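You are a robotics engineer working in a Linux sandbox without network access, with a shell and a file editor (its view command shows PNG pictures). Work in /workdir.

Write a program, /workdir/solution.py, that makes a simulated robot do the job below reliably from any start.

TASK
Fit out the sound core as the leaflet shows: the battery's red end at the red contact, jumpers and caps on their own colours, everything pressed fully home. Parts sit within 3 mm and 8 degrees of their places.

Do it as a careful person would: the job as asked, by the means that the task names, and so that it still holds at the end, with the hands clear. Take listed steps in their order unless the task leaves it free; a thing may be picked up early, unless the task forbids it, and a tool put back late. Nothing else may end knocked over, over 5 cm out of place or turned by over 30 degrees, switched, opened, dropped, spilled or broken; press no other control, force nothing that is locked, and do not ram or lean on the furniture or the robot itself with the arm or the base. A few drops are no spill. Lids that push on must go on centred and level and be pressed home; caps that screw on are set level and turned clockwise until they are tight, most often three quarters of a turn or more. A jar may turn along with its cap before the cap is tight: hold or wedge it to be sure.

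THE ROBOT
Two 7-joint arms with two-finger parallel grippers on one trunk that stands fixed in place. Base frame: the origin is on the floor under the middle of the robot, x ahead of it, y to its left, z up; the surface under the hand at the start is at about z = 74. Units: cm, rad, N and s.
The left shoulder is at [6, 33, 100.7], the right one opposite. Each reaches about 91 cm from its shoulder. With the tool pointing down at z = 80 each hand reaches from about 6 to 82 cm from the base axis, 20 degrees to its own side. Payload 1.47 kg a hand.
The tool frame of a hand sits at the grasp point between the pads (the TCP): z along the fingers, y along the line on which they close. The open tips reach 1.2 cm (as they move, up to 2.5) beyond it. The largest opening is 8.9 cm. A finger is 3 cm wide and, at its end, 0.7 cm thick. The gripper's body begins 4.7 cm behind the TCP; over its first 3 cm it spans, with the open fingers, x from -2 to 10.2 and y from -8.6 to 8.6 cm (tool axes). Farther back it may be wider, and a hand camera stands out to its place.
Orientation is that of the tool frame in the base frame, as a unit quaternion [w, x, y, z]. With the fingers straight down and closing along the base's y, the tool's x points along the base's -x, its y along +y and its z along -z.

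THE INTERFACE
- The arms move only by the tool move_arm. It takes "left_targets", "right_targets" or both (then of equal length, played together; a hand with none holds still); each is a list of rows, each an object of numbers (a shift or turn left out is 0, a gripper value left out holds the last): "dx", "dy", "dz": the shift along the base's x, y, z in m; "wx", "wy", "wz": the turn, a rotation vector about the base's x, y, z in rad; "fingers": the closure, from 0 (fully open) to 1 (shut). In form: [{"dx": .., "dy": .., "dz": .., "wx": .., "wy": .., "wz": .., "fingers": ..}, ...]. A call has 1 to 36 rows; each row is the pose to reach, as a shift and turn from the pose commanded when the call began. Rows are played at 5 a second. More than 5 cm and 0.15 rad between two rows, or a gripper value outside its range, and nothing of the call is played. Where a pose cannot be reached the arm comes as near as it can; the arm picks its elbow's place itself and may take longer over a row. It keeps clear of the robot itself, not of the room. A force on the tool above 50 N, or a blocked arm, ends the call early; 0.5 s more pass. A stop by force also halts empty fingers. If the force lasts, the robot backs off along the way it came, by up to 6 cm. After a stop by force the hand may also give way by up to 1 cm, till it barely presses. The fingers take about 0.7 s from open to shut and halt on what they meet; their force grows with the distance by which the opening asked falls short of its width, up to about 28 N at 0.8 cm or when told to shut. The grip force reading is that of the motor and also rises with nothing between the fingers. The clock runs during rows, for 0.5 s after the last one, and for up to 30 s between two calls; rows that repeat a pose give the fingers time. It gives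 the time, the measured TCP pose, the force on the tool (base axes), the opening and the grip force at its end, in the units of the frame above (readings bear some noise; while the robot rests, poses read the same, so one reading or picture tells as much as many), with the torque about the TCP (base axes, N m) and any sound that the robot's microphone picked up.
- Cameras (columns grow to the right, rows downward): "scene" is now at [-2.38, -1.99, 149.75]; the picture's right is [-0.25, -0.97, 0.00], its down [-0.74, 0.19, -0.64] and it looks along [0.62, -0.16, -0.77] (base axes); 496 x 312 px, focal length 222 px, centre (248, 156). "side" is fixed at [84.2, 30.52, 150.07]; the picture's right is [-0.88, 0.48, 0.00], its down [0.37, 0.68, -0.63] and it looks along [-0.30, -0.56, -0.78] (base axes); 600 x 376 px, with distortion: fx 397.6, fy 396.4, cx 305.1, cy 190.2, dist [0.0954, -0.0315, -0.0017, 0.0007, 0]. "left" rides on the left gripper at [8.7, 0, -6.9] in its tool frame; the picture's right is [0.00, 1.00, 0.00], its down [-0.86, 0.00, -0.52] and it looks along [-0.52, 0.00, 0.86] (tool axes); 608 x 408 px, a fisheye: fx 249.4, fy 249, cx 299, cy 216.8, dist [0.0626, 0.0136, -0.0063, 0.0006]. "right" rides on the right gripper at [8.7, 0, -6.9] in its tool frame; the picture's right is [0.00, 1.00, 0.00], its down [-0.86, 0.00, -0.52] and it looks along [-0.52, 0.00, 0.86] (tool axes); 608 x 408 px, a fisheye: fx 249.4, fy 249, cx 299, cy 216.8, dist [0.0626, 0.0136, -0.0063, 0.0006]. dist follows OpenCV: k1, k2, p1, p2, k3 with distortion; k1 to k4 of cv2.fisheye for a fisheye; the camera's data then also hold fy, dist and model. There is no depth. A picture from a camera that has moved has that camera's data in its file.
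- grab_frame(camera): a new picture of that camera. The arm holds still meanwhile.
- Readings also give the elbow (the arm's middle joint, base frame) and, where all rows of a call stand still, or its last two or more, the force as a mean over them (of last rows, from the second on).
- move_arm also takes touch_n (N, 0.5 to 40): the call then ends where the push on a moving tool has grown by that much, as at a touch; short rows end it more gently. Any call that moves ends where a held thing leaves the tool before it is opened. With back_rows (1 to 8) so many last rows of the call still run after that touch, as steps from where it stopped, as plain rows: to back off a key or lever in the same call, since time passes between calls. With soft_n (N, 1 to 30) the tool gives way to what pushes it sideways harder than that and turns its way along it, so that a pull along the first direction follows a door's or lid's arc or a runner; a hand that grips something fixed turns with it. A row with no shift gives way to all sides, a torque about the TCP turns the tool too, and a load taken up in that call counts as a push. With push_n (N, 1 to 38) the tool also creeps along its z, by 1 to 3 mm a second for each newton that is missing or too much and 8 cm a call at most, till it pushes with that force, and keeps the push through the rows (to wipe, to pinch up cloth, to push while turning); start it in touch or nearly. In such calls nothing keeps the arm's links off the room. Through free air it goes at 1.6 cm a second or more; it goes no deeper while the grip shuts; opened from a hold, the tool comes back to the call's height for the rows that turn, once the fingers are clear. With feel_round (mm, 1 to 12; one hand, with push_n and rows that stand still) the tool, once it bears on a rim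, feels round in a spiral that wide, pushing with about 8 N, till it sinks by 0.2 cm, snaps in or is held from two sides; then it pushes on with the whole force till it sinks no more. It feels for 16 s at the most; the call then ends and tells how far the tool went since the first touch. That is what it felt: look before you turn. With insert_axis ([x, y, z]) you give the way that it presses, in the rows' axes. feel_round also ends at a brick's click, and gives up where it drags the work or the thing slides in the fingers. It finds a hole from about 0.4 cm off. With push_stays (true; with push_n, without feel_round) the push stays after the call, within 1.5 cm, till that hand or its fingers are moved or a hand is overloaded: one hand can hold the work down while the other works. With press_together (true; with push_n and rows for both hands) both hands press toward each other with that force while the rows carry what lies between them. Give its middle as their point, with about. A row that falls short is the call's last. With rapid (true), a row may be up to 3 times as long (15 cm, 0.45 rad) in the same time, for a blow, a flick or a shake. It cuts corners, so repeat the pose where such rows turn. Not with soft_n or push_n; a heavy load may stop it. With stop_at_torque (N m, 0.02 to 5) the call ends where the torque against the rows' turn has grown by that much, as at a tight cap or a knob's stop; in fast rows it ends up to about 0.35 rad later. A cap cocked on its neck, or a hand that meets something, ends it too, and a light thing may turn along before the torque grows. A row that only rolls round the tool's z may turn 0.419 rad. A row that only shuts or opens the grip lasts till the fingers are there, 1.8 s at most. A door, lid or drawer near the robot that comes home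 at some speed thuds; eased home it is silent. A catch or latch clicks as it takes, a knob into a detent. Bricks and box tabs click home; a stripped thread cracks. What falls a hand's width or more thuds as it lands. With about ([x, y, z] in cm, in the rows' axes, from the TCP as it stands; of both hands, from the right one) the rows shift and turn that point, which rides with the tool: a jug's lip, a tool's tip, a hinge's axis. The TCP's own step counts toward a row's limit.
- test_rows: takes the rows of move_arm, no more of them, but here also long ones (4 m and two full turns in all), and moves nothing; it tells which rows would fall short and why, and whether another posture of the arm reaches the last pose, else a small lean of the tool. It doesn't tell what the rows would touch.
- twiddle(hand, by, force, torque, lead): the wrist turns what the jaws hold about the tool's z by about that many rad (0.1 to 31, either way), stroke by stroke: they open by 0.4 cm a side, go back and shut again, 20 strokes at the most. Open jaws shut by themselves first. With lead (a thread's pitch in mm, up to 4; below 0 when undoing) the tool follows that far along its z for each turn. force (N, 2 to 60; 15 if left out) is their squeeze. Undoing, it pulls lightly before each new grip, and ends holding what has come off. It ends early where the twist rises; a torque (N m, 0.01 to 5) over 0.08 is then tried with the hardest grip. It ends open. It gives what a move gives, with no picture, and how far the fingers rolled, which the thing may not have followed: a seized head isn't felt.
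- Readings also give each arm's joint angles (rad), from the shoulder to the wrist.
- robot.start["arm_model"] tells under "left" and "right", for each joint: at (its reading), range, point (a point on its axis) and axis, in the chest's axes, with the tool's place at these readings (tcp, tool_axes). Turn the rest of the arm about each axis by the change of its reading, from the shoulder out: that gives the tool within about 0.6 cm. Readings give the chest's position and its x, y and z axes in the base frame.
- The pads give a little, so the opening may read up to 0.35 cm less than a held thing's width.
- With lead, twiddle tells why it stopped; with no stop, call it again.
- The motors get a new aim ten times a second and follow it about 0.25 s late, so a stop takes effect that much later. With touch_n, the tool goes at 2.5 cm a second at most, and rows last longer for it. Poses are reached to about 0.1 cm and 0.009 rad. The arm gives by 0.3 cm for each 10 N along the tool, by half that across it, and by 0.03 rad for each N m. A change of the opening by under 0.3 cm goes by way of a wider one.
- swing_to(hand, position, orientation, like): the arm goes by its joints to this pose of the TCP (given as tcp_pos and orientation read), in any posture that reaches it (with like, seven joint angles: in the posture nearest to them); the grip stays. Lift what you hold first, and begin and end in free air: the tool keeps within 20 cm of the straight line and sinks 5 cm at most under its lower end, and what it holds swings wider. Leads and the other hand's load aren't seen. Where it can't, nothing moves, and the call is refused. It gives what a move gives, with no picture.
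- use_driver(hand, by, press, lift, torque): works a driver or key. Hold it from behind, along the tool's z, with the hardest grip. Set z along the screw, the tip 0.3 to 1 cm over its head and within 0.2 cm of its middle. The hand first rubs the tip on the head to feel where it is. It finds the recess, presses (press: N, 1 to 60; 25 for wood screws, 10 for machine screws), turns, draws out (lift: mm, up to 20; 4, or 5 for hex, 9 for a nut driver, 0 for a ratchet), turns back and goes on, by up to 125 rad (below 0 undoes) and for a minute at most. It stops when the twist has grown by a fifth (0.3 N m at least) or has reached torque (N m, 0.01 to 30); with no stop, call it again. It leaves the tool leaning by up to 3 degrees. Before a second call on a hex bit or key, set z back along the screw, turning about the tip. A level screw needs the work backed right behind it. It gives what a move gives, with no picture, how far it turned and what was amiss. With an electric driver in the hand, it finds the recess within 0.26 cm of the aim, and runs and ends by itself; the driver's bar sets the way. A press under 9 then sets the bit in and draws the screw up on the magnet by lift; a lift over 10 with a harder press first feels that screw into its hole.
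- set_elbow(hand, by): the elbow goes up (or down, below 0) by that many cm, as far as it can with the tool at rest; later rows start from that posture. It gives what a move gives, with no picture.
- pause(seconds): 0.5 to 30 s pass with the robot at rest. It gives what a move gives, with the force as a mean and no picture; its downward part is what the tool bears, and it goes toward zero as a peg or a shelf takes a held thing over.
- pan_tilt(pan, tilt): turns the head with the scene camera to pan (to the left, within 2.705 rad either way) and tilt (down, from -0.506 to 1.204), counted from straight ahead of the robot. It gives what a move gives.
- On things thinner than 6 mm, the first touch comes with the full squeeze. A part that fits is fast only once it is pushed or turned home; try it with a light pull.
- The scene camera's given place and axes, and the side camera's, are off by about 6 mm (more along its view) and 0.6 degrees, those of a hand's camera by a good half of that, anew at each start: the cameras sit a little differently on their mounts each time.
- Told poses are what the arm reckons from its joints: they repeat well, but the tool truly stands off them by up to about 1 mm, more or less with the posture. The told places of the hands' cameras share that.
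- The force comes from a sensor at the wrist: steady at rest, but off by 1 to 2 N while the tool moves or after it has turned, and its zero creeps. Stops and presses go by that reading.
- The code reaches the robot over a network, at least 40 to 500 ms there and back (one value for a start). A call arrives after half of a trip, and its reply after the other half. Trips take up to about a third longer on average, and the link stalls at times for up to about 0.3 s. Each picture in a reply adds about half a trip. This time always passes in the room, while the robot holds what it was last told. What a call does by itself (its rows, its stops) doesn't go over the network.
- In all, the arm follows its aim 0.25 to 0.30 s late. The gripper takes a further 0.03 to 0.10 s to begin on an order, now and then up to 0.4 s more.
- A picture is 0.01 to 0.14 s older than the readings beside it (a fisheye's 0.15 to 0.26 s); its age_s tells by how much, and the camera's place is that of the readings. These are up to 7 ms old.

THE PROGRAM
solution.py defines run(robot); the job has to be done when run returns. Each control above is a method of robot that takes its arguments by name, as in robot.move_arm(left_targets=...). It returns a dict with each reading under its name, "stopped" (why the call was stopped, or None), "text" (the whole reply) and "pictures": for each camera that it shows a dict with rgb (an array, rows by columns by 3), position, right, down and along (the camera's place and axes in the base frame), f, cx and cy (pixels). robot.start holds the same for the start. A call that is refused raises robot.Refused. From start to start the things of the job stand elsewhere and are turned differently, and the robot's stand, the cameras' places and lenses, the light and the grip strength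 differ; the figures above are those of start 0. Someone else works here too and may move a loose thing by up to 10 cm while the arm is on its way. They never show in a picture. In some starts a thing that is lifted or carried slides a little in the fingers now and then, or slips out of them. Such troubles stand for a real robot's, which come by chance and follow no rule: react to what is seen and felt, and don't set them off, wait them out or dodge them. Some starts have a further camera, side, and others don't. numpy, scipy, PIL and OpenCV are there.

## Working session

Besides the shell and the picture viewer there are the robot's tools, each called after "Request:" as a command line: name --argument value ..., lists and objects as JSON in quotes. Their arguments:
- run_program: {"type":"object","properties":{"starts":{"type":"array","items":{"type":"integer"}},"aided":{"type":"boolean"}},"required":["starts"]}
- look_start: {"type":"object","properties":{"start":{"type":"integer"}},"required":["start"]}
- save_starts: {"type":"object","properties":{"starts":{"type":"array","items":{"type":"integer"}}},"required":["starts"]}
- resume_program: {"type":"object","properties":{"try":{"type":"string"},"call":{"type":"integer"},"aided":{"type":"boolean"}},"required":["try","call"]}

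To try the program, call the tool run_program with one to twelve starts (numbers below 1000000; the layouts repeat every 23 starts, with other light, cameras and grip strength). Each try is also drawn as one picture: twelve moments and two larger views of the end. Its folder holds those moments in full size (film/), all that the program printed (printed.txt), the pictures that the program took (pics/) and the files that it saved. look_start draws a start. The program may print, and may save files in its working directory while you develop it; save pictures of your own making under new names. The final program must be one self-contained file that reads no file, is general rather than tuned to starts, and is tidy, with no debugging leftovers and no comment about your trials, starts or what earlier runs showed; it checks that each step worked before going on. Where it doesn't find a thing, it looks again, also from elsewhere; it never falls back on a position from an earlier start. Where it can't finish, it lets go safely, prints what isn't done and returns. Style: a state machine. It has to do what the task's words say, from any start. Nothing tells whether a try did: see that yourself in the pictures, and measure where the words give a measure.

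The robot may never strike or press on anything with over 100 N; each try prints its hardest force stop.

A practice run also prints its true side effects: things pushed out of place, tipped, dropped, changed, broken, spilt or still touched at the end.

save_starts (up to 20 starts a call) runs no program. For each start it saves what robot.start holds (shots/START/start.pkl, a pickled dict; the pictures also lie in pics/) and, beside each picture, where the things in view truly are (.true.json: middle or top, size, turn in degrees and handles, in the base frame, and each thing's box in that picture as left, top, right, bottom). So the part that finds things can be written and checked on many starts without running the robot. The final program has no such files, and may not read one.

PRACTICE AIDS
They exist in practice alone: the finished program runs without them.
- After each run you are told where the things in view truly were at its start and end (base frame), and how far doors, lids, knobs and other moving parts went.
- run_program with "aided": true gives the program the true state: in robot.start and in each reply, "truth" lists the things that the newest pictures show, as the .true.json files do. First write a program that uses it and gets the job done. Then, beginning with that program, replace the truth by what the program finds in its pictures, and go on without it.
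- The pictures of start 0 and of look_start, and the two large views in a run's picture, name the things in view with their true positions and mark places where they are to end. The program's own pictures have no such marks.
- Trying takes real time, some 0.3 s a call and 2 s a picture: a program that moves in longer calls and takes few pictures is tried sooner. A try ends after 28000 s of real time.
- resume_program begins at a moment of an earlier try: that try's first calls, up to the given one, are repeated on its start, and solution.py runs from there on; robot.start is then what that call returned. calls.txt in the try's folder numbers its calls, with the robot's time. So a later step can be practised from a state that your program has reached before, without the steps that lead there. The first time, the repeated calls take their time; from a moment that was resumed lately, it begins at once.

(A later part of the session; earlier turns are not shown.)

```bash
cd /workdir && ls -la . src dev && wc -l src/*.py && cat src/10_base.py src/20_mesh.py
```

```text
.:
total 68
drwxr-xr-x  8 agent agent  4096 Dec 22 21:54 .
drwxr-xr-x 22 root  root   4096 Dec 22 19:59 ..
drwxr-xr-x  2 agent agent  4096 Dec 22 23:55 dev
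drwxr-xr-x  2 agent agent  4096 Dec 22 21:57 pics
drwxr-xr-x 28 agent agent  4096 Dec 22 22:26 runs
drwxr-xr-x 29 agent agent  4096 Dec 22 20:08 shots
-rw-r--r--  1 agent agent 29868 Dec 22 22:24 solution.py
drwxr-xr-x  2 agent agent  4096 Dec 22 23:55 src
drwxr-xr-x  3 agent agent  4096 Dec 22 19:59 start0
-rw-r--r--  1 agent agent   528 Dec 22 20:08 tab.py

dev:
total 6564
drwxr-xr-x 2 agent agent    4096 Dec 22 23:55 .
drwxr-xr-x 8 agent agent    4096 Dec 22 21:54 ..
-rw-r--r-- 1 agent agent     814 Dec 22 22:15 SP.pkl
-rw-r--r-- 1 agent agent    2661 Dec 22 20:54 armlib.py
-rw-r--r-- 1 agent agent     430 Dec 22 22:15 b0.py
-rw-r--r-- 1 agent agent     384 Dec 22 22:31 b1.py
-rw-r--r-- 1 agent agent   77912 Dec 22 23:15 boot.pkl
-rw-r--r-- 1 agent agent    1449 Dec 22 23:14 boot.py
-rw-r--r-- 1 agent agent     700 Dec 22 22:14 c1.py
-rw-r--r-- 1 agent agent     611 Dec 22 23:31 c2.py
-rw-r--r-- 1 agent agent   11557 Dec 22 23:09 cal.pkl
-rw-r--r-- 1 agent agent    1250 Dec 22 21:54 cal0.py
-rw-r--r-- 1 agent agent     588 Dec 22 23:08 cal1.py
-rw-r--r-- 1 agent agent    7021 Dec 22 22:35 cal2.pkl
-rw-r--r-- 1 agent agent     941 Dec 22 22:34 cal2.py
-rw-r--r-- 1 agent agent    3323 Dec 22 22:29 dimfit.py
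-rw-r--r-- 1 agent agent    2581 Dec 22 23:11 eng.py
-rw-r--r-- 1 agent agent    2045 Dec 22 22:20 exp1.py
-rw-r--r-- 1 agent agent     587 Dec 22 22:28 f0.py
-rw-r--r-- 1 agent agent     721 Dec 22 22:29 f1.py
-rw-r--r-- 1 agent agent     416 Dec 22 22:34 f2.py
-rw-r--r-- 1 agent agent     830 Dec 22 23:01 f3.py
-rw-r--r-- 1 agent agent    2824 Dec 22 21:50 geo.py
-rw-r--r-- 1 agent agent    3133 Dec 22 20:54 kin.py
-rw-r--r-- 1 agent agent    1556 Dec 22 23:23 learn.py
-rw-r--r-- 1 agent agent    1108 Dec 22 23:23 learn2.py
-rw-r--r-- 1 agent agent     464 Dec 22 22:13 m0.py
-rw-r--r-- 1 agent agent    2741 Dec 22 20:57 model_run.py
-rw-r--r-- 1 agent agent    6016 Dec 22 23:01 models0.py
-rw-r--r-- 1 agent agent     797 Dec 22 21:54 mounts.pkl
-rw-r--r-- 1 agent agent    1524 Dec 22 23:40 o1.txt
-rw-r--r-- 1 agent agent    1819 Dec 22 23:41 o2.txt
-rw-r--r-- 1 agent agent    1228 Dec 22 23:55 p1.py
-rw-r--r-- 1 agent agent    1181 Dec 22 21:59 pf.py
-rw-r--r-- 1 agent agent     891 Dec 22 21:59 pf1.pkl
-rw-r--r-- 1 agent agent    1262 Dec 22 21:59 pf2.pkl
-rw-r--r-- 1 agent agent     613 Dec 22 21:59 pf2.py
-rw-r--r-- 1 agent agent     378 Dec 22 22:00 pf3.py
-rw-r--r-- 1 agent agent    1963 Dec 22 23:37 s1.py
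-rw-r--r-- 1 agent agent     708 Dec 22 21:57 sp0.py
-rw-r--r-- 1 agent agent     794 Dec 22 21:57 sp1.py
-rw-r--r-- 1 agent agent     732 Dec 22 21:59 sp2.py
-rw-r--r-- 1 agent agent    1533 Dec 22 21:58 spine.pkl
-rw-r--r-- 1 agent agent    1620 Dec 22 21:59 spine2.pkl
-rw-r--r-- 1 agent agent    2402 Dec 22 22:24 survey_run.py
-rw-r--r-- 1 agent agent 6423641 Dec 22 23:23 tones.pkl
-rw-r--r-- 1 agent agent     161 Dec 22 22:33 v1.py
-rw-r--r-- 1 agent agent     361 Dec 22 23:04 v2.py
-rw-r--r-- 1 agent agent     387 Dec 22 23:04 v3.py
-rw-r--r-- 1 agent agent     613 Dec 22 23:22 v4.py

src:
total 88
drwxr-xr-x 2 agent agent  4096 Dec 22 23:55 .
drwxr-xr-x 8 agent agent  4096 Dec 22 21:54 ..
-rw-r--r-- 1 agent agent  2460 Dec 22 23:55 10_base.py
-rw-r--r-- 1 agent agent  6646 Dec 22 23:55 20_mesh.py
-rw-r--r-- 1 agent agent  5295 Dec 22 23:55 25_models.py
-rw-r--r-- 1 agent agent  3580 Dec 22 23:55 27_kinds.py
-rw-r--r-- 1 agent agent  7429 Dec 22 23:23 30_view.py
-rw-r--r-- 1 agent agent 10687 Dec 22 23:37 40_colour.py
-rw-r--r-- 1 agent agent  3782 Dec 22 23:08 42_board.py
-rw-r--r-- 1 agent agent  5276 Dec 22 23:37 44_search.py
-rw-r--r-- 1 agent agent  6639 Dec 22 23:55 50_arm.py
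-rw-r--r-- 1 agent agent  9637 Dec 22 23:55 60_plan.py
-rw-r--r-- 1 agent agent   686 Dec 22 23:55 65_steps.py
   76 src/10_base.py
  122 src/20_mesh.py
   90 src/25_models.py
   66 src/27_kinds.py
  139 src/30_view.py
  161 src/40_colour.py
   69 src/42_board.py
   97 src/44_search.py
  127 src/50_arm.py
  152 src/60_plan.py
   10 src/65_steps.py
 1109 total
"""Fits out the sound core in the leaflet's order.

Lengths are in cm and poses are 4 x 4 matrices in the base frame. A part's own frame lies in the middle
of its underside as it is fitted, with x along the spine from the speaker towards the lens.
"""
import collections
import functools
import itertools

import cv2
import numpy as np
from scipy.linalg import block_diag
from scipy.spatial.transform import Rotation

X, Y, Z = np.eye(3)
HANDS = ('left', 'right')


# ---------------------------------------------------------------- poses

def unit(v):
    return v / np.maximum(np.linalg.norm(v, axis=-1, keepdims=True), 1e-12)


def pose(R=np.eye(3), at=(0, 0, 0)):
    R, at = np.asarray(R, float), np.asarray(at, float)
    T = np.zeros(np.broadcast_shapes(R.shape[:-2], at.shape[:-1]) + (4, 4))
    T[..., :3, :3], T[..., :3, 3], T[..., 3, 3] = R, at, 1
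    return T


def shift(x=0., y=0., z=0.):
    return pose(at=(x, y, z))


def turn(axis, degrees):
    return pose(Rotation.from_rotvec(np.radians(np.asarray(degrees, float))[..., None] * axis).as_matrix())


def inv(T):
    R = np.swapaxes(T[..., :3, :3], -1, -2)
    return pose(R, -(R @ T[..., :3, 3:])[..., 0])


def apply(T, points):
    """Moves one point or a list of points by one pose or by each of many poses."""
    points = np.asarray(points)
    moved = points @ np.swapaxes(T[..., :3, :3], -1, -2)
    return moved + (T[..., :3, 3] if points.ndim == 1 else T[..., None, :3, 3])


def twist(delta, about=(0, 0, 0)):
    """The motion of a shift delta[:3] and a turn delta[3:] round the point `about`."""
    delta, about = np.asarray(delta, float), np.asarray(about, float)
    R = Rotation.from_rotvec(delta[..., 3:]).as_matrix()
    return pose(R, about + delta[..., :3] - (R @ about[..., None])[..., 0])


def untwist(T, about=(0, 0, 0)):
    about = np.asarray(about, float)
    return np.r_[apply(T, about) - about, Rotation.from_matrix(T[:3, :3]).as_rotvec()]


def angle_between(A, B):
    """The turn from one pose to another, in degrees."""
    trace = np.einsum('...ij,...ij->...', A[..., :3, :3], B[..., :3, :3])
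    return np.degrees(np.arccos(np.clip((trace - 1) / 2, -1, 1)))


def swing_onto(a, b):
    """The least turn that takes the direction a to the direction b."""
    axis = np.cross(a, b)
    if np.linalg.norm(axis) < 1e-9:
        axis = np.cross(a, X if abs(a[0]) < 0.9 else Y)
    return turn(unit(axis), np.degrees(np.arccos(np.clip(np.dot(a, b), -1, 1))))


# ---------------------------------------------------------------- shapes

class Solid:
    """A surface through a series of rings: from the underside outwards, up, and in again over the top."""

    def __init__(self, rings, paint, rounding=0.):
        self.rings, self.rounding = np.asarray(rings, float), rounding
        self.paint = [paint] * (len(rings) - 1) if isinstance(paint, str) else paint

    def moved(self, T):
        return Solid(apply(T, self.rings), self.paint, self.rounding)


def frame(profile, paint, at=(0, 0), rounding=0.):
    """A rectangular solid; the profile lists half length, half width and height."""
    rings = [[(at[0] + i * a, at[1] + j * b, z) for i, j in ((1, -1), (1, 1), (-1, 1), (-1, -1))]
             for a, b, z in profile]
    return Solid(rings, paint, rounding)


def box(length, width, low, high, paint, at=(0, 0), rounding=0.):
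    a, b = length / 2, width / 2
    return frame([(0, 0, low), (a, b, low), (a, b, high), (0, 0, high)], paint, at, rounding)


def lathe(profile, paint, at=(0, 0), sides=24):
    """A round solid; the profile lists radius and height."""
    a = np.arange(sides) * 2 * np.pi / sides
    return Solid([np.c_[at[0] + r * np.cos(a), at[1] + r * np.sin(a), np.full(sides, z)] for r, z in profile], paint)


def pocket(length, width, low, high, wall, lead, paint, x):
    """Four walls round a hollow of that length and width, with a lead-in at their top."""
    a, b = length / 2, width / 2
    return frame([(a, b, low), (a + wall, b + wall, low), (a + wall, b + wall, high), (a + lead, b + lead, high),
                  (a, b, high - lead), (a, b, low)], paint, (x, 0))


class Shape:
    """Solids as faces to hide things behind, with points along their edges and over their surface."""

    def __init__(self, solids, spacing=0.12, grain=0.2):
        self.solids, quads, paints, edges = solids, [], [], []
        for solid in solids:
            r, s = solid.rings, np.roll(solid.rings, -1, 1)
            faces = np.stack([r[:-1], s[:-1], s[1:], r[1:]], 2)
            normals = unit(np.cross(faces[:, :, 2] - faces[:, :, 0], faces[:, :, 3] - faces[:, :, 1]))
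            quads.append(faces.reshape(-1, 4, 3))
            paints += [p for p in solid.paint for _ in r[0]]
            for k, j in np.ndindex(normals.shape[:2]):
                pairs = [(r[k + 1, j], normals[k, j - 1], False)]
                if k:
                    pairs.append((s[k, j], normals[k - 1, j], solid.paint[k] != solid.paint[k - 1]))
                for end, other, border in pairs:
                    bend = normals[k, j] @ other
                    if border or bend < 0.9999:
                        edges.append(np.r_[r[k, j], end, normals[k, j], other, border or bend < 0.85, solid.rounding])
        self.quads, self.paints, self.lines = np.concatenate(quads), np.array(paints), np.array(edges)
        areas = np.cross(self.quads[:, 2] - self.quads[:, 0], self.quads[:, 3] - self.quads[:, 1]) / 2
        self.normals, self.paint_names = unit(areas), sorted(set(paints))
        self.corners = np.unique(self.quads.reshape(-1, 3).round(4), axis=0)
        self.low, self.high = self.corners.min(0), self.corners.max(0)
        self.middle = (self.low + self.high) / 2
        self.radius = np.linalg.norm(self.corners - self.middle, axis=1).max()
        self.sample_edges(spacing)
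        self.sample_surface(np.linalg.norm(areas, axis=1), grain)

    def sample_edges(self, spacing):
        lengths = np.linalg.norm(self.lines[:, 3:6] - self.lines[:, :3], axis=1)
        counts = np.maximum(1, np.round(lengths / spacing)).astype(int)
        self.line_of = np.repeat(np.arange(len(counts)), counts)
        self.share = np.concatenate([(np.arange(n) + 0.5) / n for n in counts])
        line = self.lines[self.line_of]
        self.along = unit(line[:, 3:6] - line[:, :3])
        self.sides = line[:, 6:12].reshape(-1, 2, 3)
        self.crease, self.rounding = line[:, 12] > 0, line[:, 13]
        self.edge = line[:, :3] + self.share[:, None] * (line[:, 3:6] - line[:, :3])
        self.span = (lengths / counts)[self.line_of]

    def sample_surface(self, areas, grain):
        count = int(areas.sum() / grain ** 2)
        steps = np.arange(count) + 0.5
        face = np.searchsorted(np.cumsum(areas), steps / count * areas.sum())
        q = self.quads[face]
        w0, w1 = np.linalg.norm(q[:, 1] - q[:, 0], axis=1), np.linalg.norm(q[:, 2] - q[:, 3], axis=1)
        u, t = steps * 0.7548776662 % 1, steps * 0.5698402910 % 1
        v = t * (w0 + w1) / (w0 + np.sqrt((1 - t) * w0 ** 2 + t * w1 ** 2) + 1e-12)
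        weights = np.c_[(1 - u) * (1 - v), u * (1 - v), u * v, (1 - u) * v]
        self.skin = np.einsum('nk,nki->ni', weights, q)
        self.skin_normal, self.skin_paint, self.skin_area = self.normals[face], self.paints[face], grain ** 2
        cloud = np.r_[self.corners, self.edge[self.crease], self.skin]
        self.cloud = cloud[np.unique(np.floor(cloud / grain + 0.37), axis=0, return_index=True)[1]]

    def hides(self, eye, points, slack=0.03):
        """Which of the points lie behind this shape as seen from the eye (all in the shape's frame)."""
        height = np.einsum('fi,fi->f', eye - self.quads[:, 0], self.normals)
        hidden = np.zeros(len(points), bool)
        rays = (points - eye).astype(np.float32)
        to_middle = self.middle - eye
        near = np.flatnonzero(np.linalg.norm(np.cross(unit(rays), to_middle), axis=1) < self.radius)
        quads = self.quads[height > 0] - eye
        if len(near) and len(quads):
            rays = rays[near]
            inside = rays @ self.normals[height > 0].T.astype(np.float32) + height[height > 0] < -slack
            for k in range(4):
                inside &= rays @ np.cross(quads[:, k], quads[:, k - 3]).T.astype(np.float32) <= 1e-6
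            hidden[near] = inside.any(1)
        return hidden

    def outline(self, eye):
        """The edge points that show from the eye: index, place, and the way in which their picture moves."""
        facing = np.einsum('nki,ni->nk', self.sides, unit(eye - self.edge)) > 0
        rim = facing[:, 0] != facing[:, 1]
        index = np.flatnonzero(rim | (facing[:, 0] & self.crease))
        index = index[~self.hides(eye, self.edge[index])]
        at, outward, rim = self.edge[index], self.sides[index].sum(1), rim[index]
        across = unit(np.cross(eye - at, self.along[index]))
        across *= np.where(np.einsum('ni,ni->n', across, outward) < 0, -1, 1)[:, None]
        at = at + self.rounding[index, None] * (np.where(rim[:, None], across, unit(outward)) - outward)
        return index, at, across, rim
```

```bash
cd /workdir && cat src/25_models.py src/27_kinds.py
```

```text
# ---------------------------------------------------------------- the kit

BOARD = np.array([33.97, 11.96, 1.1])
FLOOR = 0.6
LEAFLET, LEAN, WALLS, FRONT = (21, 18.2), 0.5, (58, 38), 31


def faces(radii, paint, length, height):
    """Rings of paint on both end faces of a block."""
    disc = lathe([(r, length / 2) for r in radii], paint)
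    return [disc.moved(shift(z=height / 2) @ turn(Y, side)) for side in (90, -90)]


def post(length, x, inner, thick, high, lead, paint, yaw):
    """An upright that stands `inner` off the middle line, with a lead-in towards that line."""
    cuts = ((inner, FLOOR), (inner, high - lead), (inner + lead, high))
    rings = [[(x + i * length / 2, y, z) for i, y in ((1, near), (1, inner + thick), (-1, inner + thick), (-1, near))]
             for near, z in cuts]
    return Solid(rings + [[(x, inner + (lead + thick) / 2, high)] * 4], paint).moved(turn(Z, yaw))


def spine_solids():
    solids = [box(30.15, 3.6, 0, FLOOR, 'grey', rounding=0.2)]
    for length, width, x, high in ((1.2, 2.6, -13.77, 1.49), (4.8, 2.4, -2.59, 1.09), (4.0, 2.2, 4.6, 1.19),
                                   (2.0, 2.4, 11.9, 1.49), (1.1, 2.6, 14.14, 1.49)):
        solids.append(pocket(length + 0.04, width + 0.04, FLOOR, high, 0.33, 0.13, 'grey', x))
    cradle = [post(1.86, 0, 3.28, 0.31, 2.28, 0.15, paint, yaw) for paint, yaw in (('red', -90), ('black', 90))]
    cradle += [post(length, side * x, 0.92, 0.43, 1.69, 0.13, 'grey', yaw)
               for length, x in ((0.86, 2.87), (0.3, 1.21)) for side in (1, -1) for yaw in (0, 180)]
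    solids += [solid.moved(shift(-9.18)) for solid in cradle]
    for x, outer, inner, high, paint in ((1.21, 0.7, 0.29, 1.77, 'steel'), (8.6, 1.01, 0.73, 1.29, 'brass')):
        solids.append(lathe([(inner, FLOOR), (outer, FLOOR), (outer, high), (inner + 0.08, high),
                             (inner, high - 0.08), (inner, FLOOR)], paint, (x, 0)))
    for side in (1, -1):
        solids += [box(0.97, 2.86, 0, 0.44, 'wood', (side * 15.64, 0)), box(7.96, 0.97, 0, 0.44, 'wood', (0, side * 2.36))]
    return solids


def jumper(paint):
    return [box(1.2, 1.6, 0.7, 1.93, paint, rounding=0.08), box(0.97, 1.37, 0, 0.7, paint)]


def cap(paint):
    profile = [(0, 0.8), (0.31, 0.8), (0.31, 0.1), (0.41, 0), (0.75, 0), (0.75, 1.02), (0.6, 1.17), (0, 1.17)]
    return [lathe(profile, ['black'] * 2 + [paint] * 5)]


def kit_solids():
    stem = [(0.78, 1.56), (0.76, 1.56), (0.29, 1.56), (0.29, 2.32), (0, 2.32)]
    return {
        'speaker': [box(1.2, 2.6, 0, 2.6, 'black', rounding=0.2)]
        + faces((1.16, 1.14, 0.42, 0), ['black', 'cone', 'bronze'], 1.24, 2.6),
        'battery': [lathe([(0, -3.24), (0.9, -3.24), (0.9, 1.98), (0.9, 3.24), (0, 3.24)],
                          ['green', 'green', 'red', 'red']).moved(shift(z=0.9) @ turn(Y, 90))],
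        'clip': [box(0.99, 2.72, 1.85, 2.24, 'yellow', rounding=0.05)]
        + [box(0.99, 0.42, 0, 1.85, 'yellow', (0, y), 0.05) for y in (1.15, -1.15)],
        'sound card': [frame([(0, 0, 0), (2.38, 1.18, 0), (2.38, 1.18, 1.03), (2.38, 1.18, 1.25), (0, 0, 1.25)],
                             ['black', 'black', 'green', 'green']), box(1.0, 1.2, 1.25, 1.35, 'black')]
        + [pocket(1.0, 1.4, 1.25, 1.86, 0.34, 0.135, paint, x) for paint, x in (('red', -1.4), ('white', 1.4))],
        'switch block': [box(4.0, 2.2, 0, 1.55, 'slate', rounding=0.16)]
        + [lathe(stem, ['slate'] + [paint] * 3, (x, 0)) for paint, x in (('orange', -1.1), ('blue', 1.1))],
        'red jumper': jumper('red'),
        'white jumper': jumper('white'),
        'cutoff pin': [lathe([(0, 0), (0.18, 0), (0.26, 0.08), (0.26, 0.9), (0.7, 0.9), (0.7, 2.0), (0.6, 2.1), (0, 2.1)],
                             'steel')],
        'orange cap': cap('orange'),
        'blue cap': cap('blue'),
        'crystal': [lathe([(0, 0), (0.7, 0), (0.7, 1.8), (0, 2.58)], 'purple', sides=6).moved(turn(Z, 30))],
        'light module': [box(2.0, 2.39, 0, 2.39, 'copper', rounding=0.08)]
        + faces((0.54, 0.52, 0), ['copper', 'lamp'], 2.04, 2.39),
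        'lens': [box(1.1, 2.58, 0, 2.58, 'teal', rounding=0.17)] + faces((1.1, 1.08, 0), ['teal', 'glass'], 1.16, 2.58),
        'cage': [lathe([(1.04, 0.68), (1.04, 0.1), (1.14, 0), (1.4, 0), (1.4, 0.68), (1.04, 0.68)], 'brass'),
                 lathe([(0, 2.76), (1.4, 2.76), (1.4, 3.68), (1.2, 3.88), (0, 3.88)], 'brass')]
        + [box(0.25, 0.4, 0.68, 2.76, 'brass', (1.235, 0)).moved(turn(Z, yaw)) for yaw in range(0, 360, 60)],
    }


def finger_shape(side):
    """The end of one finger: its pad faces -y and its tip lies at z = 0."""
    return Shape([box(2.72, 0.33, -3.75, -0.075, 'black', (-0.08 * side, 0.165), 0.05),
                  box(2.88, 0.51, -3.8, 0, 'black', (0, 0.585), 0.05), box(1.6, 0.53, -3.8, -1.1, 'black', (0, 1.105))], 0.2, 1.)


SPINE, FINGERS = Shape(spine_solids(), 0.15, 0.25), (finger_shape(1), finger_shape(-1))
PLATE = Shape([box(2 * BOARD[0], 2 * BOARD[1], -BOARD[2], 0, 'tan')], 0.5, 5.)
FITTINGS = Shape([box(2.32, 2.32, 0, 1.08, 'wood', (4, 7.5))]
                 + [box(0.46, 0.46, 0, 0.65, 'wood', (-26 + x, -7.5 + y)) for x in (2.52, -2.52) for y in (1.12, -1.12)])
KNUCKLE = Shape([frame([(0, 0, -9), (1.3, 3.6, -9), (1.3, 1.1, -3.3), (0, 0, -3.3)], 'black', (0, 1.3))], 9., 9.)


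class Kind:
    """One sort of part: its shape, the turns that leave it as it is, and the ways in which it can lie."""

    def __init__(self, name, solids, axis=Z, folds=1, two_faced=False, looks=None):
        self.name, self.shape, self.axis, self.round = name, Shape(solids), axis, folds == ROUND
        self.turns = self.likeness(folds, two_faced)
        self.looks = self.likeness(looks or folds, two_faced)
        self.tells = [paint for paint in self.shape.paint_names if (self.shape.skin_paint == paint).mean() > 0.08]
        self.faint = self.tells[0] in ('steel', 'white')
        rests = [swing_onto(down, -Z) for down in (-Z, Z, Y, -Y, X, -X)]
        self.rests = self.distinct([turn(Z, yaw) @ rest for rest in rests for yaw in range(0, 360, 15)], 5, self.looks)

    def likeness(self, folds, two_faced):
        turns = turn(self.axis, np.arange(folds) * 360 / folds)
        turns = np.r_[turns, turns @ turn(Z, 180)] if two_faced else turns
        return shift(*self.shape.middle) @ turns @ shift(*-self.shape.middle)

    def distinct(self, poses, degrees, turns):
        """The poses without those that, but for one of the turns, are near an earlier one."""
        kept = np.empty((0, 4, 4))
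        for T in poses:
            if not (angle_between(kept[:, None], T @ turns) < degrees).any():
                kept = np.r_[kept, T[None]]
        return kept

    def laid(self, poses, at, height):
        """The poses moved so that the middle lies over `at` and the lowest point at that height."""
        poses = poses.copy()
        poses[..., :2, 3] += at[:2] - apply(poses, self.shape.middle)[..., :2]
        poses[..., 2, 3] += height - apply(poses, self.shape.corners)[..., 2].min(-1)
        return poses

    def nearest(self, T, goal):
        """The pose nearest to T that puts the part at the goal."""
        if not self.round:
            goals = goal @ self.turns
            return goals[angle_between(goals, T).argmin()]
        T = swing_onto(T[:3, :3] @ self.axis, goal[:3, :3] @ self.axis) @ T
        return shift(*apply(goal, self.shape.middle) - apply(T, self.shape.middle)) @ T

    def rolled_level(self, T):
        """A round part that lies on its side, rolled so that its y is level; any other pose as it is."""
        axis = T[:3, :3] @ self.axis
        if not self.round or abs(axis[2]) > 0.98:
            return T
        level = unit(np.cross(Z, axis))
        roll = turn(self.axis, np.degrees(np.arctan2(np.cross(T[:3, 1], level) @ axis, T[:3, 1] @ level)))
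        return T @ shift(*self.shape.middle) @ roll @ shift(*-self.shape.middle)

    def unsteadiness(self, T):
        """A cost for leaving the part in that pose: none on a broad foot, endless where it would topple."""
        corners = apply(T, self.shape.corners) - apply(T, self.shape.middle)
        foot = corners[corners[:, 2] < corners[:, 2].min() + 0.03]
        if self.round and abs(T[2, :3] @ self.axis) < 0.1:
            return 1.
        lean = (foot @ turn(Z, np.arange(0, 360, 15))[:, :3, 0].T).max(0).min() / -corners[:, 2].min()
        return 0. if lean > 0.3 else 12. if lean > 0.12 else np.inf


ROUND = 24
LIKENESS = {'speaker': (X, 4, True), 'lens': (X, 4, True), 'light module': (X, 4, True), 'battery': (X, ROUND),
            'clip': (Z, 2), 'red jumper': (Z, 2), 'white jumper': (Z, 2), 'crystal': (Z, 6), 'cutoff pin': (Z, ROUND),
            'orange cap': (Z, ROUND), 'blue cap': (Z, ROUND), 'cage': (Z, ROUND, False, 6)}
KINDS = {name: Kind(name, solids, *LIKENESS.get(name, ())) for name, solids in kit_solids().items()}
```

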